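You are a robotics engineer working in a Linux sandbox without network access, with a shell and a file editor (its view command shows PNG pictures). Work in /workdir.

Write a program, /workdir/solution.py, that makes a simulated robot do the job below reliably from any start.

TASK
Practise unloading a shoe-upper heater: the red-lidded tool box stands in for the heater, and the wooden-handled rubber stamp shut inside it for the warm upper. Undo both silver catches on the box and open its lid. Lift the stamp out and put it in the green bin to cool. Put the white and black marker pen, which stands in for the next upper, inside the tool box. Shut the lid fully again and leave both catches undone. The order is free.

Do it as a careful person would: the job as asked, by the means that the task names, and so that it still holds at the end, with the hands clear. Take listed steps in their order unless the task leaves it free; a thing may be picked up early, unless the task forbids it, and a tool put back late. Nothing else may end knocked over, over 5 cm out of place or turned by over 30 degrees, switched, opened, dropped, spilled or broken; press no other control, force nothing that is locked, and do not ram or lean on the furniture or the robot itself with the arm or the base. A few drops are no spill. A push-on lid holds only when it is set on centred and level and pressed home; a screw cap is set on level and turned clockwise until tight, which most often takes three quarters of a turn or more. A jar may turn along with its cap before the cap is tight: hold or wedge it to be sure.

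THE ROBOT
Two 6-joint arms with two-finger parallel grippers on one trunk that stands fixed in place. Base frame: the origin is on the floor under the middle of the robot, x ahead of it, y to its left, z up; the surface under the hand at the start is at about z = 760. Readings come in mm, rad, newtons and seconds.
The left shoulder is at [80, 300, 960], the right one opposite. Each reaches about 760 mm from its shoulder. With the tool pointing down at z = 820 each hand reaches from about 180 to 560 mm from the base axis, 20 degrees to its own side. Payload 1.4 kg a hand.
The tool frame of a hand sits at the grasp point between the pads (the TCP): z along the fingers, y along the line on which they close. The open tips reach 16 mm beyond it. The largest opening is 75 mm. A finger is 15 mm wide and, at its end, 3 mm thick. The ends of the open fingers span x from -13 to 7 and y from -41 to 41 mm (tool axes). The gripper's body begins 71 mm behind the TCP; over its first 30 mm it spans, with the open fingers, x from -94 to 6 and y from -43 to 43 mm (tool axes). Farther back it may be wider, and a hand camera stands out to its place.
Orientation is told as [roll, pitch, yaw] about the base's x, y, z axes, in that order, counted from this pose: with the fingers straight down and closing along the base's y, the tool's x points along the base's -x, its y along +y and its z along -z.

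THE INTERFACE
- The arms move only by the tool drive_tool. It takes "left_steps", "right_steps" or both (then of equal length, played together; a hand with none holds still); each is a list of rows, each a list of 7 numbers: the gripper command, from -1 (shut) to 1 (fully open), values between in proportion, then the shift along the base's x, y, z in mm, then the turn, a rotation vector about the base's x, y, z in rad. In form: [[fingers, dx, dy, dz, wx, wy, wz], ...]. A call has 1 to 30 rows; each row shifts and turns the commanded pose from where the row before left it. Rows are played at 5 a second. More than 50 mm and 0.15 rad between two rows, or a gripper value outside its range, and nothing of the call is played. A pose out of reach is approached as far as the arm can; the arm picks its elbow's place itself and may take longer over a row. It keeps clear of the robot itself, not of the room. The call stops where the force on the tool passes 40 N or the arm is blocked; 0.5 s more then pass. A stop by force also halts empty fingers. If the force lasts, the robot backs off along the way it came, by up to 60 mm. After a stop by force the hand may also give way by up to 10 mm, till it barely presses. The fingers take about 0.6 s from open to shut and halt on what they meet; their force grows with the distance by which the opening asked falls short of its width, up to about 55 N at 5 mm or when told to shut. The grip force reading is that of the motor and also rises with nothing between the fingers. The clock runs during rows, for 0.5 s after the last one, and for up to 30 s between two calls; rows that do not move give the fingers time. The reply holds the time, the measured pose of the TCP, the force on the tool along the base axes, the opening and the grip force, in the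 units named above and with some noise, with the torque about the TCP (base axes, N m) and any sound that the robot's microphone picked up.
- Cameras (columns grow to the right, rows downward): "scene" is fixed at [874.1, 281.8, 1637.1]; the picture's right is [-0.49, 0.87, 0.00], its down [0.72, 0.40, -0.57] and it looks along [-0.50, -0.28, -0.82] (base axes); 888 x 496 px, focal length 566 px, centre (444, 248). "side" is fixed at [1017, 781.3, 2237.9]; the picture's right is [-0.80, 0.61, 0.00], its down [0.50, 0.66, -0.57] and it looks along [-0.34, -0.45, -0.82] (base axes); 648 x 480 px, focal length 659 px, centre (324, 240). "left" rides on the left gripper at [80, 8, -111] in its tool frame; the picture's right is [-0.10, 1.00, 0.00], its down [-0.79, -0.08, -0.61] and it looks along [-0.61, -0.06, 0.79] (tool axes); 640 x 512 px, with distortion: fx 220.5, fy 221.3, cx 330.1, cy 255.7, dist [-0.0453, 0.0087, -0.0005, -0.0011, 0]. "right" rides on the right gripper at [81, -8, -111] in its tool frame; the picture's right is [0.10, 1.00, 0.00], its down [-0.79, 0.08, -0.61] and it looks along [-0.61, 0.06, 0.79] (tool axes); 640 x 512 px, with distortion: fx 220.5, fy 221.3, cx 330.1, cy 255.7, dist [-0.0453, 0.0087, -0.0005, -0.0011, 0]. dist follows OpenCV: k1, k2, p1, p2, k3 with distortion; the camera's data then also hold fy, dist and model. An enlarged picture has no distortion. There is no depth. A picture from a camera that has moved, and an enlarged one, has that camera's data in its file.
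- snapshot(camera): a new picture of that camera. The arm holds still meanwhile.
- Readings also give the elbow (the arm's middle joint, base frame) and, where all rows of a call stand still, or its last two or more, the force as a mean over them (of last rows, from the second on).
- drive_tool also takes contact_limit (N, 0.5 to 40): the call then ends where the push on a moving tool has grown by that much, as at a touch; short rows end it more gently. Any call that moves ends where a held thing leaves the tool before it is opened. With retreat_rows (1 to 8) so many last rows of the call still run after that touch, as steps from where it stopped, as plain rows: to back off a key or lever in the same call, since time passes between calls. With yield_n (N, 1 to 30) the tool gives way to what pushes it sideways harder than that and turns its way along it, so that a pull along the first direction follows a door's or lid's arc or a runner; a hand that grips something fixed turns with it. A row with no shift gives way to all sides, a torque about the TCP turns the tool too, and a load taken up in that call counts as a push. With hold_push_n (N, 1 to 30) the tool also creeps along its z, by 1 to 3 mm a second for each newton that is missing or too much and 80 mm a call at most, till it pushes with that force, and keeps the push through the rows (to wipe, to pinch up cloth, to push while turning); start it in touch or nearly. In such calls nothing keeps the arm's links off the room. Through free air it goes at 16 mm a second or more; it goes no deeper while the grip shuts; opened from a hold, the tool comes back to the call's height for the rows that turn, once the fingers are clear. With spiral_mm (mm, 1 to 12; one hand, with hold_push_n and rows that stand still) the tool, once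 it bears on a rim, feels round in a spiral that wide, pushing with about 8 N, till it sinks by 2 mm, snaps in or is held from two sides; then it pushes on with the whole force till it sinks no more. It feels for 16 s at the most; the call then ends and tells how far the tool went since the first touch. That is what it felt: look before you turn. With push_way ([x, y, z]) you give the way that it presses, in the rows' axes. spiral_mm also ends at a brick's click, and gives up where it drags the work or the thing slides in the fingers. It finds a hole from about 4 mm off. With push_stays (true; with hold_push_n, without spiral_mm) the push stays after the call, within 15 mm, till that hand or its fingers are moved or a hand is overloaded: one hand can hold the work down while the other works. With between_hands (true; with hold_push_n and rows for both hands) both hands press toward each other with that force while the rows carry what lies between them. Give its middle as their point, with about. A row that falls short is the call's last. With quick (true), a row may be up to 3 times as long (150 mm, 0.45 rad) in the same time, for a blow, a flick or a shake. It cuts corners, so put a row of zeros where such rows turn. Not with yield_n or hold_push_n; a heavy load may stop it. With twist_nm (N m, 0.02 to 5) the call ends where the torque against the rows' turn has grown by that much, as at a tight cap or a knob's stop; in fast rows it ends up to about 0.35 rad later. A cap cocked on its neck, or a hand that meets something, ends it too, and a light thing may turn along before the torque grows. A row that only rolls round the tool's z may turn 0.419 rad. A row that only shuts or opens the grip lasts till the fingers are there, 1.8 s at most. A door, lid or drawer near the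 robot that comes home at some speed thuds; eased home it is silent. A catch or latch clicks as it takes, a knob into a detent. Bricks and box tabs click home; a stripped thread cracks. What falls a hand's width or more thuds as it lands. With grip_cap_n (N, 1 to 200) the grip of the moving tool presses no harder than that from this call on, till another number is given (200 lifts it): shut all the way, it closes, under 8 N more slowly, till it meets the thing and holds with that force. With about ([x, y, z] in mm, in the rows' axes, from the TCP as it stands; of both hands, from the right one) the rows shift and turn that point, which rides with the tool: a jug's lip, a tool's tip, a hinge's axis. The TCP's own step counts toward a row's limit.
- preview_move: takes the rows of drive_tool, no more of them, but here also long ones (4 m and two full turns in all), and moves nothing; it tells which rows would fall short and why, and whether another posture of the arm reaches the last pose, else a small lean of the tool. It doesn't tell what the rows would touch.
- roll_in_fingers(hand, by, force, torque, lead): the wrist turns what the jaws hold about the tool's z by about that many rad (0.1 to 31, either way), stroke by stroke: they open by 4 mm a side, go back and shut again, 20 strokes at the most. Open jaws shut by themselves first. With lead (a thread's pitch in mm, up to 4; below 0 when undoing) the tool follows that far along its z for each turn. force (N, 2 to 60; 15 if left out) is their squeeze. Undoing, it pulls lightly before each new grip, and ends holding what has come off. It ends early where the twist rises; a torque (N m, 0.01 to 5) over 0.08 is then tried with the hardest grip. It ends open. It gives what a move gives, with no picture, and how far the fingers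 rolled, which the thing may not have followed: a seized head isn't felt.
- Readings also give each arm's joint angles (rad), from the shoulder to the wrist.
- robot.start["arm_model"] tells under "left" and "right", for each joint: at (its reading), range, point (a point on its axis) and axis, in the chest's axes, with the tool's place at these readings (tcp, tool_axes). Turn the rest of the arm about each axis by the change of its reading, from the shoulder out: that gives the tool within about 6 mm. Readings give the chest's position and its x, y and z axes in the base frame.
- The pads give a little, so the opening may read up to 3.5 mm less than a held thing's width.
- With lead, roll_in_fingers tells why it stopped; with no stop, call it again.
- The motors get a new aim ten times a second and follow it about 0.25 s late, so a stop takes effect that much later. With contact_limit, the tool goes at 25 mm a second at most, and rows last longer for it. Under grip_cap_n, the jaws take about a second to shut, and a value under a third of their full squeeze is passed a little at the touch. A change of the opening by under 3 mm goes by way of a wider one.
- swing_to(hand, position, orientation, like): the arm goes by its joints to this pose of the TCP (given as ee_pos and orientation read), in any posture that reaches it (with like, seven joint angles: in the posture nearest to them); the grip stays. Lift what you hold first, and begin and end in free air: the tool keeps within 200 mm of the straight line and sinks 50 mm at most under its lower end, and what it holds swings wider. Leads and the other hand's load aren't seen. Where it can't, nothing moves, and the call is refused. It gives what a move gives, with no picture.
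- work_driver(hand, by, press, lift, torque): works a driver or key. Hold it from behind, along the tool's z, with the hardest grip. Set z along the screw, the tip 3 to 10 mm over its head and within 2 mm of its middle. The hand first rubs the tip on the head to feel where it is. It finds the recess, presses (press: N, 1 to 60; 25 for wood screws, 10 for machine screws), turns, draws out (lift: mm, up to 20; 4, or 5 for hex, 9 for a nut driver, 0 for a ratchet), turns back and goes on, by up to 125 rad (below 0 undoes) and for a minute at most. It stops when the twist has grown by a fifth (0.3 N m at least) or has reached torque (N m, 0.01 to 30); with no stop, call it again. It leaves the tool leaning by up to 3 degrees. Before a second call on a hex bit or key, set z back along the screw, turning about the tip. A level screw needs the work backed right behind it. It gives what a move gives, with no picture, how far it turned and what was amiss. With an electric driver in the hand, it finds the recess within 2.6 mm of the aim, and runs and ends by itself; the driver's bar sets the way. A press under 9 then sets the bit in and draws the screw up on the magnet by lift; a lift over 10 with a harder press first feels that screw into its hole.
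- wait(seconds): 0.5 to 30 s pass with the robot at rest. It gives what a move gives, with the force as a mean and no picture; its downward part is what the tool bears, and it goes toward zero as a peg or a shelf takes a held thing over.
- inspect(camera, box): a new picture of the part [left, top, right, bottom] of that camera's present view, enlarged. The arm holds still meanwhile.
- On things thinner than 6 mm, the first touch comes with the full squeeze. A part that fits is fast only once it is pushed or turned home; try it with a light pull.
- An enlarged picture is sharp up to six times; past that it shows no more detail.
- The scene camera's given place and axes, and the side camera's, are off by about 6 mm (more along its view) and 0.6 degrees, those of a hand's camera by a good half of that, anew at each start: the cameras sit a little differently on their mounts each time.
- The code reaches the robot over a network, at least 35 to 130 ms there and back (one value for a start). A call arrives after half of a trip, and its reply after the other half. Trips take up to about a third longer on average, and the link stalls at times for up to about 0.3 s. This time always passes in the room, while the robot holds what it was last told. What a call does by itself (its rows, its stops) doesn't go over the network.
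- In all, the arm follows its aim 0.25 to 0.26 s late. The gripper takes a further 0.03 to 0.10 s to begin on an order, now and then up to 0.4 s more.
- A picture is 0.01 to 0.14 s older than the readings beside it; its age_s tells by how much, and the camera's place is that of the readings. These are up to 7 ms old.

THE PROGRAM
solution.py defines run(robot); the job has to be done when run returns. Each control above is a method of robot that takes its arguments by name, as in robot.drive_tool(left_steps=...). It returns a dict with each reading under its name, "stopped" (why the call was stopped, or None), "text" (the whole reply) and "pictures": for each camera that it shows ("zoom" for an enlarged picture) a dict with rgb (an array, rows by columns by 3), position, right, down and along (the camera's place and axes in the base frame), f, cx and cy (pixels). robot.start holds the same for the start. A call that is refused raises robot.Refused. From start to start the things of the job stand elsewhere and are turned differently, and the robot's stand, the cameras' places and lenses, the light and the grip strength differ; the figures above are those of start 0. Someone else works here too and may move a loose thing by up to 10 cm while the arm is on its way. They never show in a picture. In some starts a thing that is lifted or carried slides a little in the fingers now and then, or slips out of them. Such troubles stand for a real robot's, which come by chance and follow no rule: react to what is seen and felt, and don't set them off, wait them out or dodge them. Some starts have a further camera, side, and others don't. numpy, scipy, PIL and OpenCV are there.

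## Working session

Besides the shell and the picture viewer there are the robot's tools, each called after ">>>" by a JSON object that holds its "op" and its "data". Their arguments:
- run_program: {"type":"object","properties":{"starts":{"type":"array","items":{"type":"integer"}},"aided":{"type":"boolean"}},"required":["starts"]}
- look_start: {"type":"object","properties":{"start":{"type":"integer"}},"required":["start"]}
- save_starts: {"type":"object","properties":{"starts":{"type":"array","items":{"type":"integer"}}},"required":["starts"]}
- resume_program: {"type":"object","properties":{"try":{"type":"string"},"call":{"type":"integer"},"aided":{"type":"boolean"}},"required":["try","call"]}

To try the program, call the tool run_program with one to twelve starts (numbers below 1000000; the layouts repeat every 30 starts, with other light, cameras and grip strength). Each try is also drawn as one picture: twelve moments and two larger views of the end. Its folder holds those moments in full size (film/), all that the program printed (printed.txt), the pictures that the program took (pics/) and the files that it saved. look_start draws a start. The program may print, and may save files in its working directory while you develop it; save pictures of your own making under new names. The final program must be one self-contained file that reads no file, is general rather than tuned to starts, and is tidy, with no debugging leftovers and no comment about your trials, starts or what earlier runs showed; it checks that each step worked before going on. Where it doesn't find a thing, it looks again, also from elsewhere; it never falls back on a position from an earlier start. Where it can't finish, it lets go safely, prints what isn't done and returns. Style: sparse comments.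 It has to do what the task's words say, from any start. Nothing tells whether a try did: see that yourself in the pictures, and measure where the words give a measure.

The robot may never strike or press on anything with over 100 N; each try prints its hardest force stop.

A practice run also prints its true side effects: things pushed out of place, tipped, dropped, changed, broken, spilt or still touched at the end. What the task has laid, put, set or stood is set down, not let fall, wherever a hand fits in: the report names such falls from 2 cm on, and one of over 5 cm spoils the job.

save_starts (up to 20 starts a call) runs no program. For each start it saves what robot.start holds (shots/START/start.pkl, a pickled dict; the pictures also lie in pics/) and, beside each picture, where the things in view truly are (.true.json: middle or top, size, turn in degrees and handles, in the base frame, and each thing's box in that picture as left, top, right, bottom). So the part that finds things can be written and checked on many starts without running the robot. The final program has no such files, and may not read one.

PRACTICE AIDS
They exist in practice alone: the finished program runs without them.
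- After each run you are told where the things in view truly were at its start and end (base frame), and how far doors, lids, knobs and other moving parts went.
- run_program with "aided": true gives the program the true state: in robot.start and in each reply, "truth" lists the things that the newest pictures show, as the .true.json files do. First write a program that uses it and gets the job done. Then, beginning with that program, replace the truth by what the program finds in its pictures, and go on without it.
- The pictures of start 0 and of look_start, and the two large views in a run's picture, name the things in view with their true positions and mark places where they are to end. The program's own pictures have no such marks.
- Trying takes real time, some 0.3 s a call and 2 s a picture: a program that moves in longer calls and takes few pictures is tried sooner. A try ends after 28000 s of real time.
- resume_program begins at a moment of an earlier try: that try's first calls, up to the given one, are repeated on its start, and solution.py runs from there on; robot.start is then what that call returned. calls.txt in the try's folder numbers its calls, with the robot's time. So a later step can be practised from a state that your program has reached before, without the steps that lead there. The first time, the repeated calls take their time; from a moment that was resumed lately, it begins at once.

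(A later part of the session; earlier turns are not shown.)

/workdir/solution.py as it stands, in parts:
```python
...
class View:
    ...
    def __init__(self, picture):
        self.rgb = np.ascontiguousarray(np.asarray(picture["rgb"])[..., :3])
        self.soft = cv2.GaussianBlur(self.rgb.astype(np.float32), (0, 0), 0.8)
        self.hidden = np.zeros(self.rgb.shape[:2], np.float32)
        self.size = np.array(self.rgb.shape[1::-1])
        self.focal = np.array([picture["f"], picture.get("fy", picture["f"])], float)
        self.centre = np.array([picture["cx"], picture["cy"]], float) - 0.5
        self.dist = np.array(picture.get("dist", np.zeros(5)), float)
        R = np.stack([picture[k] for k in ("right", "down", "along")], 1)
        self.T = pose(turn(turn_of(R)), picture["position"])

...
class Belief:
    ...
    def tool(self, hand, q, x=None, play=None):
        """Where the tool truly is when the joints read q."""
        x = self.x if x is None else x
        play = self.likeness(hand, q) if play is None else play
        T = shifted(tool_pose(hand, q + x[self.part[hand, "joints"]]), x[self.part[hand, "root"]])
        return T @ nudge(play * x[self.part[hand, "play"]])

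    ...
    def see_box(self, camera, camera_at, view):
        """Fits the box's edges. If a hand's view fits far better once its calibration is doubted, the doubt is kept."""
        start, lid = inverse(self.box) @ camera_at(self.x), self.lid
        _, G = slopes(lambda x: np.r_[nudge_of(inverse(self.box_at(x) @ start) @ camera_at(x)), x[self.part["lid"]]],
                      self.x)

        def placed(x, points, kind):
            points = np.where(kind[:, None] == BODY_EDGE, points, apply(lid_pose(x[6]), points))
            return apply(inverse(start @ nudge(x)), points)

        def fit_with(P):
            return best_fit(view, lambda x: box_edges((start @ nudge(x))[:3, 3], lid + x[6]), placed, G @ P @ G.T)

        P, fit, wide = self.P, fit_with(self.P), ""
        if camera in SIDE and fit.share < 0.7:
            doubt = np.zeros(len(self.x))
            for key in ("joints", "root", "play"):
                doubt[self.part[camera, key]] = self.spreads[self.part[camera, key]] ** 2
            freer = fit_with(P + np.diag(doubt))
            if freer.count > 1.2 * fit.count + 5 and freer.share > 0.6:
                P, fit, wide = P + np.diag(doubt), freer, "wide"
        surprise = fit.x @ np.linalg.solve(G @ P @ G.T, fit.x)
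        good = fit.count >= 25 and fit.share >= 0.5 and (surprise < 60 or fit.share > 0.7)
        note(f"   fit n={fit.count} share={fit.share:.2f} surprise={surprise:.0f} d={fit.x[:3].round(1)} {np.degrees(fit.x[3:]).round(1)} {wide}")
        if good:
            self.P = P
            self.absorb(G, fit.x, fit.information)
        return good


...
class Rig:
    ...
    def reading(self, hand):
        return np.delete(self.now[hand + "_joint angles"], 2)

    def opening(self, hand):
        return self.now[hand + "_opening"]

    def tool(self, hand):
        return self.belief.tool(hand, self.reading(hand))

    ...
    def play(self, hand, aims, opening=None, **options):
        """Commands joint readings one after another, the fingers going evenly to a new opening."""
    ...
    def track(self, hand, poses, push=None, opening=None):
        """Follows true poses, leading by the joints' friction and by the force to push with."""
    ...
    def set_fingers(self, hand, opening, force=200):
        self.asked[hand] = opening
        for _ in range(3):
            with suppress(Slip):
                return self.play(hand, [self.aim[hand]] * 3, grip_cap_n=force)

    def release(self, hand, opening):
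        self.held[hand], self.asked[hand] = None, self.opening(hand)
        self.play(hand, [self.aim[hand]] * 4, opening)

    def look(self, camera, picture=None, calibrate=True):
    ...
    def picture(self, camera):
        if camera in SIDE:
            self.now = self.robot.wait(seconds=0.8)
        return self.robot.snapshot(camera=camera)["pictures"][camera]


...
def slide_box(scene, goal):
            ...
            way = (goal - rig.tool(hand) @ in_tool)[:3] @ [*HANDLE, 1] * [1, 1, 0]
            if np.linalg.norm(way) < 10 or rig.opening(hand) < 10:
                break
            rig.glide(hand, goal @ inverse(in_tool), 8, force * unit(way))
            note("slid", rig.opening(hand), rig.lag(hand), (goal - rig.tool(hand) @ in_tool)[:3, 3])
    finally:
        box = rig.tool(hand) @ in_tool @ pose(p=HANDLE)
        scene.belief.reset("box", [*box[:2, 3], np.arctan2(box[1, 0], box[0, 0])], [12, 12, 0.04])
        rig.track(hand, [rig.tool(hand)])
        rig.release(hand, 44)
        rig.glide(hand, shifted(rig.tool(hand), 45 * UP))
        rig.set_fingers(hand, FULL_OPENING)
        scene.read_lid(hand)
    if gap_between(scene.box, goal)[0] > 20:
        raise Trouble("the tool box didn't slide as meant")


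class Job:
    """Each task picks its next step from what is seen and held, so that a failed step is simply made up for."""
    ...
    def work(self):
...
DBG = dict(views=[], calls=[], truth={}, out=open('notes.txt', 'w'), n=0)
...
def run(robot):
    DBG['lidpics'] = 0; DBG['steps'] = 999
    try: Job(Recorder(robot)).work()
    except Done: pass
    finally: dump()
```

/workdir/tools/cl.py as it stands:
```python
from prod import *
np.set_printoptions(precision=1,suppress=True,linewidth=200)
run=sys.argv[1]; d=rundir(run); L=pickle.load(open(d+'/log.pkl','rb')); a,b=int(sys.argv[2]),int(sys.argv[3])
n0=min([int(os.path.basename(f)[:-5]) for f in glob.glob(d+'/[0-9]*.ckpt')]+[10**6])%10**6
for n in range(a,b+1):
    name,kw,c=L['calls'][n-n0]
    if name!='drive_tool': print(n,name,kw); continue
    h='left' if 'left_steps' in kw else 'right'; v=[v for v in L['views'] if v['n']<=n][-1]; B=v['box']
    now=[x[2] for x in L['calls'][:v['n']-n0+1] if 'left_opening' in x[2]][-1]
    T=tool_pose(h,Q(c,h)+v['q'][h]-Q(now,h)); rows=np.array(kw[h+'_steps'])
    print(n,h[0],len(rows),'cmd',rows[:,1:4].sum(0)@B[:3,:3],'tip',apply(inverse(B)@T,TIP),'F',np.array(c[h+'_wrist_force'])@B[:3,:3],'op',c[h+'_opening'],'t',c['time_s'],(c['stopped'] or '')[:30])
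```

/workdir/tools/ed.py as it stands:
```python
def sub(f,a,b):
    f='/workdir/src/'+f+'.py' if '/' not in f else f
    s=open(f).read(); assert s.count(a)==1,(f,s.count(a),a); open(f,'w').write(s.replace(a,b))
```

>>> {"op": "run_program", "data": {"starts": [54,61,62,63,65,68,73,177], "aided": true}}

```text
start 54: the program ran to its end; ended at 419 s after 254 calls; force stops 0; side effects: none; picture: runs/043_start54/film.png
truly, at the start (base frame, mm): left tool box catch middle [574.0, 150.0, 880.0], turned to 0.1 degrees (shut 0.0, open 80.0); right tool box catch middle [416.0, -9.0, 880.0], turned to 0.1 degrees (shut 0.0, open 80.0); tool box lid middle [575.0, -9.0, 927.0], turned to -0.0 degrees (shut 0.0, open 105.0); counting bin middle [297.0, -164.0, 795.0], turned 33.0 degrees; marker pen middle [544.0, -308.0, 769.0], turned 13.0 degrees; tool box middle [575.0, -9.0, 821.0], turned -135.0 degrees; ink pad middle [438.0, -438.0, 768.0], turned -135.0 degrees; paper packing slip middle [161.0, -281.0, 760.0], its own corners [[173.0, -191.0, 761.0], [72.0, -299.0, 760.0], [148.0, -371.0, 760.0], [249.0, -262.0, 761.0]], 100% lying open; battery fan speed dial middle [582.0, -540.0, 807.0], turned to 0.0 degrees (shut 0.0, open 120.0); battery fan vanes middle [579.0, -568.0, 1025.0], turned to 0.0 degrees (shut 0.0, open 180.0); battery fan middle [576.0, -609.0, 959.0], turned 175.0 degrees; reject bin middle [732.0, -484.0, 805.0], turned -135.0 degrees; small washer middle [778.0, -344.0, 765.0], turned -106.0 degrees; rusty small nut middle [728.0, -509.0, 769.0], turned -90.0 degrees; small washer middle [791.0, -324.0, 766.0], turned -81.0 degrees; small washer middle [788.0, -373.0, 765.0], turned -113.0 degrees
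truly, at the end (base frame, mm): left tool box catch middle [563.0, 161.0, 854.0], turned to 80.0 degrees (shut 0.0, open 80.0); right tool box catch middle [404.0, 4.0, 854.0], turned to 80.0 degrees (shut 0.0, open 80.0); tool box lid middle [572.0, -7.0, 927.0], turned to -0.0 degrees (shut 0.0, open 105.0); rubber stamp middle [298.0, -166.0, 803.0], turned -65.0 degrees; counting bin middle [297.0, -164.0, 795.0], turned 33.0 degrees; tool box middle [571.0, -7.0, 821.0], turned -135.0 degrees; battery fan vanes middle [579.0, -568.0, 1025.0], turned to 0.0 degrees (shut 0.0, open 180.0); ink pad middle [438.0, -438.0, 768.0], turned -135.0 degrees; paper packing slip middle [161.0, -281.0, 760.0], its own corners [[173.0, -191.0, 761.0], [72.0, -299.0, 760.0], [148.0, -371.0, 760.0], [249.0, -262.0, 761.0]], 100% lying open; battery fan middle [576.0, -609.0, 959.0], turned 175.0 degrees; battery fan speed dial middle [582.0, -540.0, 807.0], turned to 0.0 degrees (shut 0.0, open 120.0)
truly, parts that move: left tool box catch turns from 0 (shut) to 80 (open) degrees: 0.1 at the start, 0 to 80 on the way, 80 at the end; right tool box catch turns from 0 (shut) to 80 (open) degrees: 0.1 at the start, 0 to 80 on the way, 80 at the end; tool box lid turns from 0 (shut) to 105 (open) degrees: -0 at the start, -0 to 105 on the way, -0 at the end; battery fan speed dial turns from 0 (shut) to 120 (open) degrees: 0 at the start, 0 to 0 on the way, 0 at the end; battery fan vanes turns from 0 (shut) to 180 (open) degrees: 0 at the start, 0 to 0 on the way, 0 at the end

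start 61: the program ran to its end; ended at 564 s after 313 calls; force stops 1, the hardest at 40 N; side effects: none; picture: runs/043_start61/film.png
truly, at the start (base frame, mm): left tool box catch middle [574.0, 220.0, 880.0], turned to 0.1 degrees (shut 0.0, open 80.0); right tool box catch middle [416.0, 62.0, 880.0], turned to 0.1 degrees (shut 0.0, open 80.0); tool box lid middle [575.0, 62.0, 927.0], turned to -0.0 degrees (shut 0.0, open 105.0); rubber stamp middle [541.0, 25.0, 803.0], turned -135.0 degrees; counting bin middle [304.0, -107.0, 795.0], turned -14.0 degrees; marker pen middle [588.0, -157.0, 769.0], turned -138.0 degrees; tool box middle [575.0, 62.0, 821.0], turned -135.0 degrees; ink pad middle [438.0, -368.0, 768.0], turned -135.0 degrees; battery fan speed dial middle [582.0, -469.0, 807.0], turned to 0.0 degrees (shut 0.0, open 120.0); paper packing slip middle [161.0, -210.0, 760.0], its own corners [[173.0, -120.0, 761.0], [72.0, -228.0, 760.0], [148.0, -300.0, 760.0], [249.0, -192.0, 761.0]], 100% lying open; battery fan middle [576.0, -539.0, 959.0], turned 175.0 degrees; battery fan vanes middle [579.0, -497.0, 1025.0], turned to 0.0 degrees (shut 0.0, open 180.0); reject bin middle [732.0, -414.0, 805.0], turned -135.0 degrees; rusty small nut middle [728.0, -438.0, 769.0], turned -90.0 degrees; small washer middle [778.0, -273.0, 765.0], turned -106.0 degrees; small washer middle [788.0, -302.0, 765.0], turned -113.0 degrees
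truly, at the end (base frame, mm): left tool box catch middle [565.0, 231.0, 854.0], turned to 80.0 degrees (shut 0.0, open 80.0); right tool box catch middle [407.0, 72.0, 854.0], turned to 80.0 degrees (shut 0.0, open 80.0); tool box lid middle [575.0, 63.0, 927.0], turned to -0.0 degrees (shut 0.0, open 105.0); rubber stamp middle [303.0, -107.0, 803.0], turned -130.0 degrees; counting bin middle [304.0, -108.0, 795.0], turned -14.0 degrees; tool box middle [575.0, 63.0, 821.0], turned -135.0 degrees; battery fan vanes middle [579.0, -497.0, 1025.0], turned to 0.0 degrees (shut 0.0, open 180.0); ink pad middle [438.0, -368.0, 768.0], turned -135.0 degrees; battery fan middle [576.0, -539.0, 959.0], turned 175.0 degrees; paper packing slip middle [161.0, -210.0, 760.0], its own corners [[173.0, -120.0, 761.0], [72.0, -228.0, 760.0], [148.0, -300.0, 760.0], [249.0, -192.0, 761.0]], 100% lying open; battery fan speed dial middle [582.0, -469.0, 807.0], turned to 0.0 degrees (shut 0.0, open 120.0)
truly, parts that move: left tool box catch turns from 0 (shut) to 80 (open) degrees: 0.1 at the start, 0 to 80 on the way, 80 at the end; right tool box catch turns from 0 (shut) to 80 (open) degrees: 0.1 at the start, 0 to 80 on the way, 80 at the end; tool box lid turns from 0 (shut) to 105 (open) degrees: -0 at the start, -0 to 105 on the way, -0 at the end; battery fan speed dial turns from 0 (shut) to 120 (open) degrees: 0 at the start, 0 to 0 on the way, 0 at the end; battery fan vanes turns from 0 (shut) to 180 (open) degrees: 0 at the start, 0 to 0 on the way, 0 at the end
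A step failed: stopped in row 1 (right hand): the force on the tool passed its limit at 40 N (the readings are from after the stop); the commanded pose is now the measured one.
A step failed: stopped in row 9 (right hand): the held thing left the tool; the commanded pose is now the measured one.

start 62: the program ran to its end; ended at 493 s after 287 calls; force stops 0; side effects: none; picture: runs/043_start62/film.png
truly, at the start (base frame, mm): left tool box catch middle [539.0, 256.0, 880.0], turned to 0.1 degrees (shut 0.0, open 80.0); right tool box catch middle [381.0, 97.0, 880.0], turned to 0.1 degrees (shut 0.0, open 80.0); tool box lid middle [539.0, 97.0, 927.0], turned to -0.0 degrees (shut 0.0, open 105.0); rubber stamp middle [506.0, 60.0, 803.0], turned -135.0 degrees; counting bin middle [293.0, -103.0, 795.0], turned 14.0 degrees; marker pen middle [538.0, -134.0, 769.0], turned 35.0 degrees; tool box middle [539.0, 97.0, 821.0], turned -135.0 degrees; ink pad middle [403.0, -332.0, 768.0], turned -135.0 degrees; battery fan speed dial middle [547.0, -433.0, 807.0], turned to 0.0 degrees (shut 0.0, open 120.0); battery fan middle [541.0, -503.0, 959.0], turned 175.0 degrees; battery fan vanes middle [544.0, -462.0, 1025.0], turned to 0.0 degrees (shut 0.0, open 180.0); paper packing slip middle [125.0, -175.0, 760.0], its own corners [[137.0, -85.0, 761.0], [36.0, -193.0, 760.0], [113.0, -265.0, 760.0], [214.0, -156.0, 761.0]], 100% lying open; reject bin middle [697.0, -378.0, 805.0], turned -135.0 degrees; rusty small nut middle [693.0, -403.0, 769.0], turned -90.0 degrees; rusty lock nut middle [711.0, -364.0, 770.0], turned -115.0 degrees; small washer middle [743.0, -238.0, 765.0], turned -106.0 degrees
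truly, at the end (base frame, mm): left tool box catch middle [523.0, 269.0, 854.0], turned to 80.0 degrees (shut 0.0, open 80.0); right tool box catch middle [366.0, 109.0, 854.0], turned to 80.0 degrees (shut 0.0, open 80.0); tool box lid middle [535.0, 101.0, 927.0], turned to -0.0 degrees (shut 0.0, open 105.0); rubber stamp middle [288.0, -88.0, 803.0], turned -171.0 degrees; counting bin middle [293.0, -103.0, 795.0], turned 14.0 degrees; tool box middle [534.0, 101.0, 821.0], turned -134.0 degrees; battery fan vanes middle [544.0, -462.0, 1025.0], turned to 0.0 degrees (shut 0.0, open 180.0); ink pad middle [403.0, -332.0, 768.0], turned -135.0 degrees; battery fan middle [541.0, -503.0, 959.0], turned 175.0 degrees; battery fan speed dial middle [547.0, -433.0, 807.0], turned to 0.0 degrees (shut 0.0, open 120.0); paper packing slip middle [125.0, -175.0, 760.0], its own corners [[137.0, -85.0, 761.0], [36.0, -193.0, 760.0], [113.0, -265.0, 760.0], [214.0, -156.0, 761.0]], 100% lying open
truly, parts that move: left tool box catch turns from 0 (shut) to 80 (open) degrees: 0.1 at the start, 0 to 80 on the way, 80 at the end; right tool box catch turns from 0 (shut) to 80 (open) degrees: 0.1 at the start, -0 to 80 on the way, 80 at the end; tool box lid turns from 0 (shut) to 105 (open) degrees: -0 at the start, -0 to 105 on the way, -0 at the end; battery fan speed dial turns from 0 (shut) to 120 (open) degrees: 0 at the start, 0 to 0 on the way, 0 at the end; battery fan vanes turns from 0 (shut) to 180 (open) degrees: 0 at the start, 0 to 0 on the way, 0 at the end

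start 63: the program ran to its end; ended at 428 s after 256 calls; force stops 0; side effects: none; picture: runs/043_start63/film.png
truly, at the start (base frame, mm): left tool box catch middle [574.0, 220.0, 880.0], turned to 0.1 degrees (shut 0.0, open 80.0); right tool box catch middle [416.0, 62.0, 880.0], turned to 0.1 degrees (shut 0.0, open 80.0); tool box lid middle [575.0, 62.0, 927.0], turned to -0.0 degrees (shut 0.0, open 105.0); counting bin middle [359.0, -156.0, 795.0], turned -126.0 degrees; marker pen middle [523.0, -242.0, 769.0], turned -1.0 degrees; tool box middle [575.0, 62.0, 821.0], turned -135.0 degrees; ink pad middle [438.0, -368.0, 768.0], turned -135.0 degrees; battery fan speed dial middle [582.0, -469.0, 807.0], turned to 0.0 degrees (shut 0.0, open 120.0); paper packing slip middle [161.0, -210.0, 760.0], its own corners [[173.0, -120.0, 761.0], [72.0, -228.0, 760.0], [148.0, -300.0, 760.0], [249.0, -192.0, 761.0]], 100% lying open; battery fan middle [576.0, -539.0, 959.0], turned 175.0 degrees; battery fan vanes middle [579.0, -497.0, 1025.0], turned to 0.0 degrees (shut 0.0, open 180.0); reject bin middle [732.0, -414.0, 805.0], turned -135.0 degrees; rusty small nut middle [728.0, -438.0, 769.0], turned -90.0 degrees; rusty lock nut middle [746.0, -400.0, 770.0], turned -115.0 degrees; small washer middle [788.0, -302.0, 765.0], turned -113.0 degrees; small washer middle [807.0, -292.0, 766.0], turned -105.0 degrees
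truly, at the end (base frame, mm): left tool box catch middle [567.0, 230.0, 854.0], turned to 80.0 degrees (shut 0.0, open 80.0); right tool box catch middle [408.0, 72.0, 854.0], turned to 80.0 degrees (shut 0.0, open 80.0); tool box lid middle [576.0, 62.0, 927.0], turned to -0.0 degrees (shut 0.0, open 105.0); rubber stamp middle [349.0, -155.0, 803.0], turned -167.0 degrees; counting bin middle [359.0, -156.0, 795.0], turned -126.0 degrees; tool box middle [576.0, 62.0, 821.0], turned -135.0 degrees; battery fan vanes middle [579.0, -497.0, 1025.0], turned to 0.0 degrees (shut 0.0, open 180.0); ink pad middle [438.0, -368.0, 768.0], turned -135.0 degrees; battery fan middle [576.0, -539.0, 959.0], turned 175.0 degrees; battery fan speed dial middle [582.0, -469.0, 807.0], turned to 0.0 degrees (shut 0.0, open 120.0); paper packing slip middle [161.0, -210.0, 760.0], its own corners [[173.0, -120.0, 761.0], [72.0, -228.0, 760.0], [148.0, -300.0, 760.0], [249.0, -192.0, 761.0]], 100% lying open
truly, parts that move: left tool box catch turns from 0 (shut) to 80 (open) degrees: 0.1 at the start, 0 to 80 on the way, 80 at the end; right tool box catch turns from 0 (shut) to 80 (open) degrees: 0.1 at the start, 0 to 80 on the way, 80 at the end; tool box lid turns from 0 (shut) to 105 (open) degrees: -0 at the start, -0 to 105 on the way, -0 at the end; battery fan speed dial turns from 0 (shut) to 120 (open) degrees: 0 at the start, 0 to 0 on the way, 0 at the end; battery fan vanes turns from 0 (shut) to 180 (open) degrees: 0 at the start, 0 to 0 on the way, 0 at the end

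start 65: the program ran to its end; ended at 463 s after 280 calls; force stops 0; side effects: none; picture: runs/043_start65/film.png
truly, at the start (base frame, mm): left tool box catch middle [610.0, 185.0, 880.0], turned to 0.1 degrees (shut 0.0, open 80.0); right tool box catch middle [451.0, 27.0, 880.0], turned to 0.1 degrees (shut 0.0, open 80.0); tool box lid middle [610.0, 26.0, 927.0], turned to -0.0 degrees (shut 0.0, open 105.0); counting bin middle [368.0, -141.0, 795.0], turned 58.0 degrees; marker pen middle [454.0, -256.0, 769.0], turned 30.0 degrees; tool box middle [610.0, 27.0, 821.0], turned -135.0 degrees; ink pad middle [474.0, -403.0, 768.0], turned -135.0 degrees; paper packing slip middle [196.0, -245.0, 760.0], its own corners [[208.0, -155.0, 761.0], [107.0, -264.0, 760.0], [184.0, -335.0, 760.0], [285.0, -227.0, 761.0]], 100% lying open; battery fan speed dial middle [617.0, -504.0, 807.0], turned to 0.0 degrees (shut 0.0, open 120.0); battery fan middle [611.0, -574.0, 959.0], turned 175.0 degrees; battery fan vanes middle [615.0, -533.0, 1025.0], turned to 0.0 degrees (shut 0.0, open 180.0); reject bin middle [767.0, -449.0, 805.0], turned -135.0 degrees; rusty small nut middle [764.0, -474.0, 769.0], turned -90.0 degrees; rusty lock nut middle [781.0, -435.0, 770.0], turned -115.0 degrees; small washer middle [814.0, -309.0, 765.0], turned -106.0 degrees; small washer middle [823.0, -338.0, 765.0], turned -113.0 degrees
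truly, at the end (base frame, mm): left tool box catch middle [589.0, 194.0, 854.0], turned to 80.0 degrees (shut 0.0, open 80.0); right tool box catch middle [434.0, 32.0, 854.0], turned to 80.0 degrees (shut 0.0, open 80.0); tool box lid middle [602.0, 27.0, 927.0], turned to -0.0 degrees (shut 0.0, open 105.0); rubber stamp middle [368.0, -144.0, 803.0], turned -137.0 degrees; counting bin middle [367.0, -142.0, 795.0], turned 58.0 degrees; tool box middle [602.0, 27.0, 821.0], turned -134.0 degrees; battery fan vanes middle [615.0, -533.0, 1025.0], turned to 0.0 degrees (shut 0.0, open 180.0); ink pad middle [474.0, -403.0, 768.0], turned -135.0 degrees; paper packing slip middle [196.0, -245.0, 760.0], its own corners [[208.0, -155.0, 761.0], [107.0, -264.0, 760.0], [184.0, -335.0, 760.0], [285.0, -227.0, 761.0]], 100% lying open; battery fan middle [611.0, -574.0, 959.0], turned 175.0 degrees; battery fan speed dial middle [617.0, -504.0, 807.0], turned to 0.0 degrees (shut 0.0, open 120.0)
truly, parts that move: left tool box catch turns from 0 (shut) to 80 (open) degrees: 0.1 at the start, -0 to 80 on the way, 80 at the end; right tool box catch turns from 0 (shut) to 80 (open) degrees: 0.1 at the start, 0 to 80 on the way, 80 at the end; tool box lid turns from 0 (shut) to 105 (open) degrees: -0 at the start, -0 to 105 on the way, -0 at the end; battery fan speed dial turns from 0 (shut) to 120 (open) degrees: 0 at the start, 0 to 0 on the way, 0 at the end; battery fan vanes turns from 0 (shut) to 180 (open) degrees: 0 at the start, 0 to 0 on the way, 0 at the end

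start 68: the program ran to its end; ended at 437 s after 257 calls; force stops 0; side effects: none; picture: runs/043_start68/film.png
truly, at the start (base frame, mm): left tool box catch middle [574.0, 220.0, 880.0], turned to 0.1 degrees (shut 0.0, open 80.0); right tool box catch middle [416.0, 62.0, 880.0], turned to 0.1 degrees (shut 0.0, open 80.0); tool box lid middle [575.0, 62.0, 927.0], turned to -0.0 degrees (shut 0.0, open 105.0); rubber stamp middle [541.0, 25.0, 803.0], turned -135.0 degrees; counting bin middle [310.0, -121.0, 795.0], turned -157.0 degrees; marker pen middle [544.0, -231.0, 769.0], turned -100.0 degrees; tool box middle [575.0, 62.0, 821.0], turned -135.0 degrees; ink pad middle [438.0, -368.0, 768.0], turned -135.0 degrees; battery fan speed dial middle [582.0, -469.0, 807.0], turned to 0.0 degrees (shut 0.0, open 120.0); paper packing slip middle [161.0, -210.0, 760.0], its own corners [[173.0, -120.0, 761.0], [72.0, -228.0, 760.0], [148.0, -300.0, 760.0], [249.0, -192.0, 761.0]], 100% lying open; battery fan middle [576.0, -539.0, 959.0], turned 175.0 degrees; battery fan vanes middle [579.0, -497.0, 1025.0], turned to 0.0 degrees (shut 0.0, open 180.0); reject bin middle [732.0, -414.0, 805.0], turned -135.0 degrees; rusty small nut middle [728.0, -438.0, 769.0], turned -90.0 degrees; small washer middle [788.0, -302.0, 765.0], turned -113.0 degrees; small washer middle [807.0, -292.0, 766.0], turned -105.0 degrees
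truly, at the end (base frame, mm): left tool box catch middle [564.0, 233.0, 854.0], turned to 80.0 degrees (shut 0.0, open 80.0); right tool box catch middle [403.0, 78.0, 854.0], turned to 80.0 degrees (shut 0.0, open 80.0); tool box lid middle [571.0, 65.0, 927.0], turned to -0.0 degrees (shut 0.0, open 105.0); rubber stamp middle [307.0, -117.0, 803.0], turned -135.0 degrees; counting bin middle [310.0, -121.0, 795.0], turned -157.0 degrees; tool box middle [570.0, 65.0, 821.0], turned -136.0 degrees; battery fan vanes middle [579.0, -497.0, 1025.0], turned to 0.0 degrees (shut 0.0, open 180.0); ink pad middle [438.0, -368.0, 768.0], turned -135.0 degrees; battery fan middle [576.0, -539.0, 959.0], turned 175.0 degrees; battery fan speed dial middle [582.0, -469.0, 807.0], turned to 0.0 degrees (shut 0.0, open 120.0); paper packing slip middle [161.0, -210.0, 760.0], its own corners [[173.0, -120.0, 761.0], [72.0, -228.0, 760.0], [148.0, -300.0, 760.0], [249.0, -192.0, 761.0]], 100% lying open
truly, parts that move: left tool box catch turns from 0 (shut) to 80 (open) degrees: 0.1 at the start, 0 to 80 on the way, 80 at the end; right tool box catch turns from 0 (shut) to 80 (open) degrees: 0.1 at the start, 0 to 80 on the way, 80 at the end; tool box lid turns from 0 (shut) to 105 (open) degrees: -0 at the start, -0 to 105 on the way, -0 at the end; battery fan speed dial turns from 0 (shut) to 120 (open) degrees: 0 at the start, 0 to 0 on the way, 0 at the end; battery fan vanes turns from 0 (shut) to 180 (open) degrees: 0 at the start, 0 to 0 on the way, 0 at the end

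start 73: the program ran to its end; ended at 415 s after 252 calls; force stops 0; side effects: none; picture: runs/043_start73/film.png
truly, at the start (base frame, mm): left tool box catch middle [504.0, 220.0, 880.0], turned to 0.1 degrees (shut 0.0, open 80.0); right tool box catch middle [345.0, 62.0, 880.0], turned to 0.1 degrees (shut 0.0, open 80.0); tool box lid middle [504.0, 62.0, 927.0], turned to -0.0 degrees (shut 0.0, open 105.0); counting bin middle [291.0, -165.0, 795.0], turned -57.0 degrees; marker pen middle [506.0, -213.0, 769.0], turned 51.0 degrees; tool box middle [504.0, 62.0, 821.0], turned -135.0 degrees; ink pad middle [368.0, -368.0, 768.0], turned -135.0 degrees; battery fan speed dial middle [511.0, -469.0, 807.0], turned to 0.0 degrees (shut 0.0, open 120.0); battery fan middle [505.0, -539.0, 959.0], turned 175.0 degrees; battery fan vanes middle [509.0, -497.0, 1025.0], turned to 0.0 degrees (shut 0.0, open 180.0); reject bin middle [661.0, -414.0, 805.0], turned -135.0 degrees; rusty small nut middle [658.0, -438.0, 769.0], turned -90.0 degrees; rusty lock nut middle [675.0, -400.0, 770.0], turned -115.0 degrees; small washer middle [708.0, -273.0, 765.0], turned -106.0 degrees; small washer middle [717.0, -302.0, 765.0], turned -113.0 degrees; paper packing slip middle [90.0, -210.0, 760.0], its own corners [[102.0, -120.0, 761.0], [1.0, -228.0, 760.0], [78.0, -300.0, 760.0], [179.0, -192.0, 761.0]], 100% lying open
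truly, at the end (base frame, mm): left tool box catch middle [484.0, 235.0, 854.0], turned to 80.0 degrees (shut 0.0, open 80.0); right tool box catch middle [329.0, 73.0, 854.0], turned to 80.0 degrees (shut 0.0, open 80.0); tool box lid middle [497.0, 67.0, 927.0], turned to -0.0 degrees (shut 0.0, open 105.0); rubber stamp middle [286.0, -164.0, 803.0], turned -124.0 degrees; counting bin middle [291.0, -165.0, 795.0], turned -57.0 degrees; tool box middle [497.0, 67.0, 821.0], turned -134.0 degrees; battery fan vanes middle [509.0, -497.0, 1025.0], turned to 0.0 degrees (shut 0.0, open 180.0); ink pad middle [368.0, -368.0, 768.0], turned -135.0 degrees; battery fan middle [505.0, -539.0, 959.0], turned 175.0 degrees; battery fan speed dial middle [511.0, -469.0, 807.0], turned to 0.0 degrees (shut 0.0, open 120.0); paper packing slip middle [90.0, -210.0, 760.0], its own corners [[102.0, -120.0, 761.0], [1.0, -228.0, 760.0], [78.0, -300.0, 760.0], [179.0, -192.0, 761.0]], 100% lying open; reject bin middle [661.0, -414.0, 805.0], turned -135.0 degrees
truly, parts that move: left tool box catch turns from 0 (shut) to 80 (open) degrees: 0.1 at the start, 0 to 80 on the way, 80 at the end; right tool box catch turns from 0 (shut) to 80 (open) degrees: 0.1 at the start, -0 to 80 on the way, 80 at the end; tool box lid turns from 0 (shut) to 105 (open) degrees: -0 at the start, -0 to 105 on the way, -0 at the end; battery fan speed dial turns from 0 (shut) to 120 (open) degrees: 0 at the start, 0 to 0 on the way, 0 at the end; battery fan vanes turns from 0 (shut) to 180 (open) degrees: 0 at the start, 0 to 0 on the way, 0 at the end

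start 177: the program ran to its end; ended at 563 s after 323 calls; force stops 0; side effects: none; picture: runs/043_start177/film.png
truly, at the start (base frame, mm): left tool box catch middle [450.0, 162.0, 880.0], turned to 0.1 degrees (shut 0.0, open 80.0); right tool box catch middle [450.0, -62.0, 880.0], turned to 0.1 degrees (shut 0.0, open 80.0); tool box lid middle [563.0, 50.0, 927.0], turned to -0.0 degrees (shut 0.0, open 105.0); counting bin middle [486.0, -267.0, 795.0], turned -129.0 degrees; marker pen middle [735.0, -92.0, 769.0], turned -125.0 degrees; tool box middle [562.0, 50.0, 821.0], turned -90.0 degrees; paper packing slip middle [462.0, -435.0, 760.0], its own corners [[407.0, -363.0, 761.0], [412.0, -511.0, 760.0], [517.0, -507.0, 760.0], [512.0, -359.0, 761.0]], 100% lying open; ink pad middle [770.0, -350.0, 768.0], turned -90.0 degrees; washer middle [633.0, 464.0, 772.0], turned -119.0 degrees; washer middle [667.0, 449.0, 770.0], turned -127.0 degrees; washer middle [659.0, 472.0, 772.0], turned 106.0 degrees; washer middle [644.0, 508.0, 770.0], turned -50.0 degrees; washer middle [671.0, 504.0, 770.0], turned 23.0 degrees; washer middle [655.0, 531.0, 771.0], turned 153.0 degrees; washer middle [687.0, 473.0, 772.0], turned 103.0 degrees; washer middle [695.0, 469.0, 770.0], turned 106.0 degrees
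truly, at the end (base frame, mm): left tool box catch middle [424.0, 177.0, 854.0], turned to 80.0 degrees (shut 0.0, open 80.0); right tool box catch middle [425.0, -47.0, 854.0], turned to 80.0 degrees (shut 0.0, open 80.0); tool box lid middle [550.0, 66.0, 927.0], turned to -0.0 degrees (shut 0.0, open 105.0); rubber stamp middle [485.0, -266.0, 803.0], turned -57.0 degrees; counting bin middle [486.0, -267.0, 795.0], turned -129.0 degrees; tool box middle [550.0, 66.0, 821.0], turned -90.0 degrees; paper packing slip middle [462.0, -435.0, 760.0], its own corners [[407.0, -363.0, 761.0], [412.0, -511.0, 760.0], [517.0, -507.0, 760.0], [512.0, -359.0, 761.0]], 100% lying open; washer middle [633.0, 464.0, 772.0], turned -119.0 degrees
truly, parts that move: left tool box catch turns from 0 (shut) to 80 (open) degrees: 0.1 at the start, 0 to 80 on the way, 80 at the end; right tool box catch turns from 0 (shut) to 80 (open) degrees: 0.1 at the start, 0 to 80 on the way, 80 at the end; tool box lid turns from 0 (shut) to 105 (open) degrees: -0 at the start, -0 to 105 on the way, -0 at the end; battery fan vanes turns from 0 (shut) to 180 (open) degrees: 0 at the start, 0 to 0 on the way, 0 at the end; battery fan speed dial turns from 0 (shut) to 120 (open) degrees: 0 at the start, 0 to 0 on the way, 0 at the end
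```

```bash
cd /workdir/tools && python3 lf.py 43 | cut -c1-200
```

```text
43.177 -104.5 115 t72 a-0.0 b 0 | -103.8 114 t72 a-0.0 b 1 | -101.9 124 t62 a-0.0 b 2 | -101.5 137 t63 a 3.3 b 2 |  -97.0 163 t80 a10.3 b 2 |  -89.9 191 t89 a18.6 b 2 D 14
43.54  -104.3 115 t72 a-0.0 b 0 | -102.7 116 t72 a-0.0 b 0 | -100.0 123 t63 a 0.2 b 3 |  -99.3 134 t63 a 3.3 b 3 |  -96.5 164 t81 a10.8 b 3 |  -87.9 191 t89 a18.4 b 3 D 15
43.61  -105.1 113 t72 a-0.0 b 0 | -103.6 115 t72 a-0.0 b 0 | -101.5 123 t62 a-0.0 b 1 | -100.8 137 t63 a 3.3 b 1 |  -96.8 161 t80 a 9.9 b 1 |  -90.5 188 t89 a17.5 b 1 D 15
43.62  -104.7 114 t72 a-0.0 b 0 | -103.7 114 t72 a-0.0 b 0 | -102.3 123 t62 a-0.0 b 1 | -101.5 138 t63 a 3.0 b 1 |  -98.2 159 t80 a 9.0 b 1 |  -89.4 188 t89 a17.2 b 1 D 17
43.63  -104.2 113 t72 a-0.0 b 0 | -103.2 114 t72 a-0.0 b 0 | -102.2 124 t62 a-0.0 b 1 | -101.8 139 t63 a 3.4 b 1 |  -98.5 159 t80 a 9.3 b 1 |  -92.5 186 t89 a16.9 b 1 D 15
43.65  -105.9 115 t72 a-0.0 b 0 | -103.3 116 t72 a-0.0 b 1 | -100.4 122 t63 a-0.0 b 3 |  -99.8 136 t63 a 3.3 b 3 |  -96.8 162 t80 a10.3 b 3 |  -89.6 189 t89 a17.6 b 3 D 15
43.68  -106.1 114 t72 a-0.0 b 0 | -104.6 114 t72 a-0.0 b 0 | -102.0 121 t62 a-0.0 b 1 | -101.0 139 t63 a 3.8 b 2 |  -99.4 160 t80 a 9.6 b 2 |  -91.9 187 t89 a17.1 b 2 D 15
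43.73  -105.0 114 t72 a-0.0 b 0 | -103.9 114 t72 a-0.0 b 0 | -102.2 123 t62 a-0.0 b 1 | -101.8 138 t63 a 3.1 b 1 |  -99.4 158 t79 a 9.1 b 1 |  -91.4 188 t89 a17.9 b 1 D 13
```

```bash
cd /workdir; n=$(grep -m1 "TROUBLE" runs/043_start61/notes.txt | cut -d' ' -f1); ./nn 43.61 $((n-25)) $((n+45)) | grep -v "match\|green bin\|fit" | cut -c1-190; cd tools; python3 cl.py 43.61 $((n-8)) $((n+2)) | cut -c1-220
```

```text
36 again marker pen [140.6 162.5 9] up 1.0 err [13 3.1 0] yaw -1
36 grasp right 43967 [19.1 -0 0.7] z [-5.1 -0.7 -8.6] y [-0.7 -9.9 1.2]
41 down [1.6 -1.2 1.9]
42 gripped 15.5 [1.1 -2 -0.5]
43 == checkpoint
43 place [300.7 134.1 9] z [-3.5 3.5 -8.7] y [-7.1 -7.1 0]
47 place [300.7 134.2 9] z [-3.5 3.5 -8.7] y [-7.1 -7.1 0]
51 place [300.6 134.3 9] z [-3.5 3.5 -8.7] y [-7.1 -7.1 0]
54 set down [-0.7 -1.1 0.9] [0.1 -1.3 7.9]
56 stopped stopped in row 1 (right hand): the force on the tool passed its limit at 40 N (the readings are from after the stop); the commanded pose is now the measured on
57 TROUBLE stopped in row 1 (right hand): the force on the tool passed its limit at 40 N (the readings are from after the stop); the commanded pose is now the measured on
57 == checkpoint
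63 seek marker pen [302 132.9 9] up 1.0 err [10.1 -0.4 0] yaw -1
63 == checkpoint
63 == checkpoint
63 == checkpoint
68 come_to_box 4 True
68 catch 112.0 2.55 box [585.2 59.9] -134.9 true [576 60] -135.0 [0.1, 0.1, -0.0] 2.41
78 snap 8 [120.8 -170.6 93.7]
86 catch 112.0 0.79 box [585.9 60.1] -134.9 true [577 60] -135.0 [0.1, 80.0, -0.0] 0.93
92 come_to_box 7 True
92 catch -112.0 2.68 box [586 60.4] -134.9 true [577 60] -135.0 [0.1, 80.0, -0.0] 2.21
102 snap 8 [-107 -158.1 100.9]
49 wait {'seconds': 0.8}
50 snapshot {'camera': 'right'}
51 snapshot {'camera': 'scene'}
52 r 1 cmd [-6.8  3.9  2.9] tip [285.9 149.6  35.5] F [ 5.7 -4.3  1.5] op 15.4 t 120.1 
53 r 7 cmd [  6.1  -4.7 -36.6] tip [286.6 149.1   5.6] F [ 4.2 -1.9  3.8] op 15.4 t 122.1 
54 r 1 cmd [-2.1  1.5 -2.4] tip [286.7 150.    5.3] F [ 4.6 -3.   6.1] op 15.4 t 123.1 
55 r 3 cmd [0. 0. 0.] tip [287.3 150.7   5.3] F [ 4.  -3.   4.4] op 16.0 t 124.3 
56 r 4 cmd [0. 0. 0.] tip [287.5 151.7   4.1] F [-1.6  0.4 -0.7] op 28.0 t 125.2 stopped in row 1 (right hand):
57 swing_to {'hand': 'right', 'position': [477.1, -250.0, 769.6], 'orientation': [-0.002, -0.47, -0.002], 'like': [0.131, 0.599, 0.0, 1.974, 0.105, 1.632, 0.119]}
58 r 3 cmd [0. 0. 0.] tip [289.7 154.6   5. ] F [ 0.4 -0.1  1.2] op 74.4 t 127.8 
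59 r 17 cmd [160.3 -34.8 316.9] tip [450.4 117.8 310.8] F [-0.8 -0.3 -2.4] op 74.5 t 131.9 
```

```bash
cd /workdir/tools && python3 - <<'E'
from ed import sub
sub('rig','''        self.held[hand], self.asked[hand] = None, self.opening(hand)
        self.play(hand, [self.aim[hand]] * 4, opening)
''','''        """Takes the strain off the arm and opens the fingers gently, again if a scraping tip stops them."""
        self.play(hand, [self.reading(hand)])
        self.held[hand], self.asked[hand] = None, self.opening(hand)
        with suppress(Trouble):
            return self.play(hand, [self.aim[hand]] * 4, opening)
        self.set_fingers(hand, opening)
''')
sub('carry','''        rig.track(hand, [rig.tool(hand)])
        rig.release(hand, 44)''','''        rig.release(hand, 44)''')
sub('belief','''        P, fit, wide = self.P, fit_with(self.P), ""''','''        P, fit = self.P, fit_with(self.P)''')
sub('belief','''P, fit, wide = P + np.diag(doubt), freer, "wide"''','''P, fit = P + np.diag(doubt), freer''')
sub('belief','''{wide}''','''{'wide' * (P is not self.P)}''')
sub('cam','''        self.rgb = np.ascontiguousarray(np.asarray(picture["rgb"])[..., :3])
        self.soft = cv2.GaussianBlur(self.rgb.astype(np.float32), (0, 0), 0.8)
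        self.hidden = np.zeros(self.rgb.shape[:2], np.float32)
        self.size = np.array(self.rgb.shape[1::-1])
''','''        self.rgb = np.ascontiguousarray(np.asarray(picture["rgb"])[..., :3])
        self.soft = cv2.GaussianBlur(np.float32(self.rgb), (0, 0), 0.8)
        self.hidden = np.zeros(self.rgb.shape[:2], np.float32)
        self.size = np.array(self.rgb.shape[1::-1])
''')
E
cd ..; cat > fin.py <<'E'
import ast, re
src = "\n\n\n".join(open(f"/workdir/src/{m}.py").read().strip("\n") for m in "kin cam boxmodel coll belief rig plan things grasps scene lid carry job".split())
lines = src.split("\n"); drop = set()
for node in ast.walk(ast.parse(src)):
    call = node.value if isinstance(node, ast.Expr) else node.test if isinstance(node, ast.If) else None
    if isinstance(call, ast.Call) and getattr(call.func, "id", "") in ("note", "note_lid", "checkpoint", "skipped"):
        drop |= set(range(node.lineno - 1, node.end_lineno))
out = open("/workdir/src/head.txt").read() + "\n".join(l for i, l in enumerate(lines) if i not in drop) + "\n\n\ndef run(robot):\n    Job(robot).work()\n"
assert not re.search(r"\b(note|note_lid|checkpoint|skipped|truth|DBG|pickle)\b|\boff\(", out)
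open("/workdir/solution.py", "w").write(out)
E
cat > src/head.txt <<'E'
"""Swaps the stamp in the tool box for the marker pen.

The box's edges, fitted in every picture, calibrate both arms and all cameras against one another.
The other things are found by colour and shape, and each step is checked before the next is chosen.
Lengths are in mm, forces in N, poses are 4 x 4 matrices.
"""
E
python3 fin.py && python3 -c "import solution" && wc -l solution.py && python3 -m pyflakes solution.py; awk 'length>125' solution.py | wc -l; cp solution.py final_v1.py; sed -n 50,170p src/boxmodel.py
```

```text
1975 solution.py
5
    return (np.vstack([a, np.where(flip, mesh[i + 1, j], mesh[i, j])]),
            np.vstack([b, np.where(flip, mesh[i, j], mesh[i + 1, j])]))


def crosses(eye, points, low, high, beyond=1.0):
    """Whether the lines of sight to points pass through an upright block."""
    way = points - eye
    way = np.where(np.abs(way) < 1e-6, 1e-6, way)
    t0, t1 = (np.asarray(low) - eye) / way, (np.asarray(high) - eye) / way
    enter, leave = np.minimum(t0, t1).max(-1), np.maximum(t0, t1).min(-1)
    return (enter < leave) & (leave > 0) & (enter < beyond)


def box_edges(eye, angle):
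    """The box's edges that show from eye, as segments with the inside on their left."""
    L = lid_pose(angle)
    lid_eye = apply(inverse(L), eye)
    handle = [-90, -15, 180], [90, 15, 215]
    a, b = outline_of(LID_SHELL, lid_eye, angle > 0.05)
    keep = ~crosses(lid_eye, a, *handle, 9) & ~crosses(lid_eye, a, [-45, -116, 121], [45, -104.5, 137], 9)
    parts = [(apply(L, a[keep]), apply(L, b[keep]), LID_EDGE)]
    if lid_eye[2] > LID_TOP + 40:
        for pad in LID_PADS:
            keep = ~crosses(lid_eye, pad, *handle)
            parts.append((apply(L, pad[keep]), apply(L, np.roll(pad, -1, 0)[keep]), PAD_EDGE))
    a, b = outline_of(BODY_SHELL, eye, False)
    keep = ~crosses(lid_eye, apply(inverse(L), (a + b) / 2), [-203, -107, 121], [203, 107, 180])
    parts.append((a[keep], b[keep], BODY_EDGE))
    a, b = (np.vstack([part[k] for part in parts]) for k in (0, 1))
    kind = np.concatenate([np.full(len(part[0]), part[2]) for part in parts])
    middle = (a + b) / 2
    keep = (np.linalg.norm(b - a, axis=1) > 5) & ~crosses(eye, middle, [-186, -90, 3], [186, 90, 100])
    keep &= ~crosses(eye, middle, [-193, -101, 100], [193, 101, 121], 0.95)
    for x in CATCH_X:
        keep &= ~crosses(eye, middle, [x - 25, -132, 90], [x + 25, -104.5, 148], 9)
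        for y in (-101, 101):
            keep &= ~crosses(eye, middle, [1.3 * x - 25, y - 7, -3], [1.3 * x + 25, y + 7, 110], 1.05)
    return a[keep], b[keep], kind[keep]


def match_edges(view, a, b, kind, reach):
    """Searches across segments, given in the camera's frame, for the edge that each should show."""
    middle = view.pixels_of((a + b) / 2)
    along = unit(view.pixels_of(b) - view.pixels_of(a))
    outward = np.c_[-along[:, 1], along[:, 0]]
    steps = np.arange(-reach - 4, reach + 5)
    line = middle[:, None] + steps[:, None] * outward[:, None]
    rgb = sum(view.sample(line + k * along[:, None]) for k in (-1.5, 0, 1.5)) / 3
    inner, outer = (rgb[:, :-8] + rgb[:, 1:-7]) / 2, (rgb[:, 8:] + rgb[:, 7:-1]) / 2
    fits = np.choose(kind[:, None], [
        redness(inner) * (1 - redness(outer)),
        darkness(inner) * woodness(outer),
        redness(outer) * ramp(outer[..., 0] - inner[..., 0], 5, 15) * ramp(inner[..., 0] / (outer[..., 0] + 1), 0.55, 0.7),
        ramp(outer.max(-1) / (inner.max(-1) + 8), 1.0, 1.5) * ramp(np.ptp(inner, axis=-1), 45, 25)])
    slope = np.linalg.norm(rgb[:, 2:] - rgb[:, :-2], axis=-1)
    score = fits * slope[:, 3:-3] ** 0.5 * view.shows(line[:, 4:-4], 4) * np.exp(-(steps[4:-4] / reach) ** 2 / 2)
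    score *= (slope[:, 3:-3] >= slope[:, 2:-4]) & (slope[:, 3:-3] >= slope[:, 4:-2])
    rows, best = np.arange(len(a)), score.argmax(1)
    left, peak, right = (slope[rows, best + k] for k in (2, 3, 4))
    offset = steps[best + 4] + np.clip((right - left) / np.maximum(4 * peak - 2 * left - 2 * right, 1e-3), -0.5, 0.5)
    shown = view.shows(middle, 4) & (a[:, 2] > 20) & (b[:, 2] > 20)
    found = shown & (fits[rows, best] > 0.35) & (score[rows, best] > 0.6)
    return middle + offset[:, None] * outward, outward, found, shown


def nudge(x):
    return pose(turn(x[3:6]), x[:3])


def nudge_of(T):
    return np.r_[T[:3, 3], turn_of(T[:3, :3])]


def slopes(function, x, step=1e-4):
    value = function(x)
    return value, np.stack([(function(x + e) - value) / step for e in np.eye(len(x)) * step], 1)


Fit = namedtuple("Fit", "x information count share")


def fit_edges(view, edges, placed, prior, first_reach, guess=0.0):
    """Robust fit of parameters x, zero-mean with covariance prior, to the edges in a picture.

    edges(x) gives the model's segments, placed(x, points, kind) their place in the camera's frame.
    Returns x, its information matrix, the number of edges that fit and their share of those in view.
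    """
    stiffness = np.linalg.inv(prior)
    x = np.zeros(len(prior)) + guess
    for reach in [r for r in (60, 45, 30, 20, 12, 8, 5, 4, 3) if r <= first_reach]:
        a, b, kind = edges(x)
        pixels, outward, found, shown = match_edges(view, placed(x, a, kind), placed(x, b, kind), kind, reach)
        if found.sum() < 10:
            return Fit(x, 0 * prior, 0, 0.0)
        middle, kind, pixels, outward = (a + b)[found] / 2, kind[found], pixels[found], outward[found]
        for k in range(4):
            miss, J = slopes(lambda x: ((view.pixels_of(placed(x, middle, kind)) - pixels) * outward).sum(1), x)
            scale = max(reach / (2 + 1.5 * k), 0.7)
            weight = EDGE_WEIGHT[kind] / (1 + (miss / scale) ** 2) ** 2 / (4 * scale ** 2)
            information = J.T @ (J * weight[:, None])
            x = x - np.linalg.solve(information + stiffness, J.T @ (weight * miss) + stiffness @ x)
    good = int((np.abs(miss) < 1.5).sum())
    return Fit(x, information, good, good / shown.sum())


def best_fit(view, edges, placed, prior):
    """The best of several edge fits; more are tried while it is poor."""
    draws = np.random.default_rng(0).multivariate_normal(np.zeros(len(prior)), prior, 3)
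    best = fit_edges(view, edges, placed, prior, 12)
    for reach, guess in [(45, 0.0), (30, None), *[(30, sign * draw) for draw in draws for sign in (1, -1)], (20, None)]:
        fit = fit_edges(view, edges, placed, prior, reach, best.x if guess is None else guess)
        best = max(best, fit, key=lambda fit: fit.count)
        if best.share > 0.75:
            break
    return best
python3.13: No module named pyflakes
```

```bash
cd /workdir; cat > tools/lint.py <<'E'
import ast, re, collections
src=open('/workdir/solution.py').read(); tree=ast.parse(src)
words=collections.Counter(re.findall(r'\w+',src))
for n in ast.walk(tree):
    if isinstance(n,(ast.FunctionDef,ast.ClassDef)) and words[n.name]<2: print('unused def',n.name)
    if isinstance(n,ast.FunctionDef):
        st={x.id for x in ast.walk(n) if isinstance(x,ast.Name) and isinstance(x.ctx,ast.Store)}|{a.arg for a in n.args.args}
        ld={x.id for x in ast.walk(n) if isinstance(x,ast.Name) and isinstance(x.ctx,ast.Load)}
        if st-ld-{'_','self'}: print(n.name,st-ld-{'_','self'})
for n in tree.body:
    if isinstance(n,ast.Assign):
        for x in ast.walk(n.targets[0]):
            if isinstance(x,ast.Name) and words[x.id]<2: print('unused const',x.id)
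for i,l in enumerate(src.split('\n')):
    if len(l)>120: print(i+1,len(l),l.strip()[:70])
E
python3 tools/lint.py
```

```text
pen_white {'on_bench'}
stamp_wood {'cell'}
bin_green {'on_bench', 'cell'}
unused def run
look_round {'holder'}
close_box {'holder'}
stand_clear {'holder'}
308 123 redness(outer) * ramp(outer[..., 0] - inner[..., 0], 5, 15) * ramp(inn
920 121 """parts: convex pieces by colour; rests: the poses in which it can li
999 128 return self.weight * sum(cv2.mean(e, mask)[0] * cv2.countNonZero(mask)
1026 128 scores.append(sum(cv2.filter2D(e, -1, np.float32(mask - 0.6 * fringe(m
1154 123 POSTURES = np.random.default_rng(2).uniform([-0.4, -0.4, 0.6, -1.3, 0.
1292 126 for sight in sorted(BENCH_SIGHTS + MORE_SIGHTS, key=lambda sight: np.l
1333 130 points = apply(self.box @ lid_pose(angle), np.stack(grid(np.arange(-17
1378 122 k, hand = cheapest([(scene.space(hand).rate(scene.box @ moves, cost + 
1430 125 for angle, depths, opening, tilt in ((widest, (-25, 28), 45, None), (6
1454 121 self.rig.glide(self.hand, self.pose(angle, depth, opening, tilt), 8, s
1618 121 options.append((rate_ways(space, grasps, cost), hand, ways_up(grasps, 
1723 126 k, _, ways = cheapest([destination(scene, hand, held, carried)], f"the
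1760 121 cost = (along / 40) ** 2 + ((np.abs(lean) - 90) / 40) ** 2 + np.where(
1811 122 k, hand = cheapest([(scene.space(hand).rate(moves, cost), hand) for ha
```

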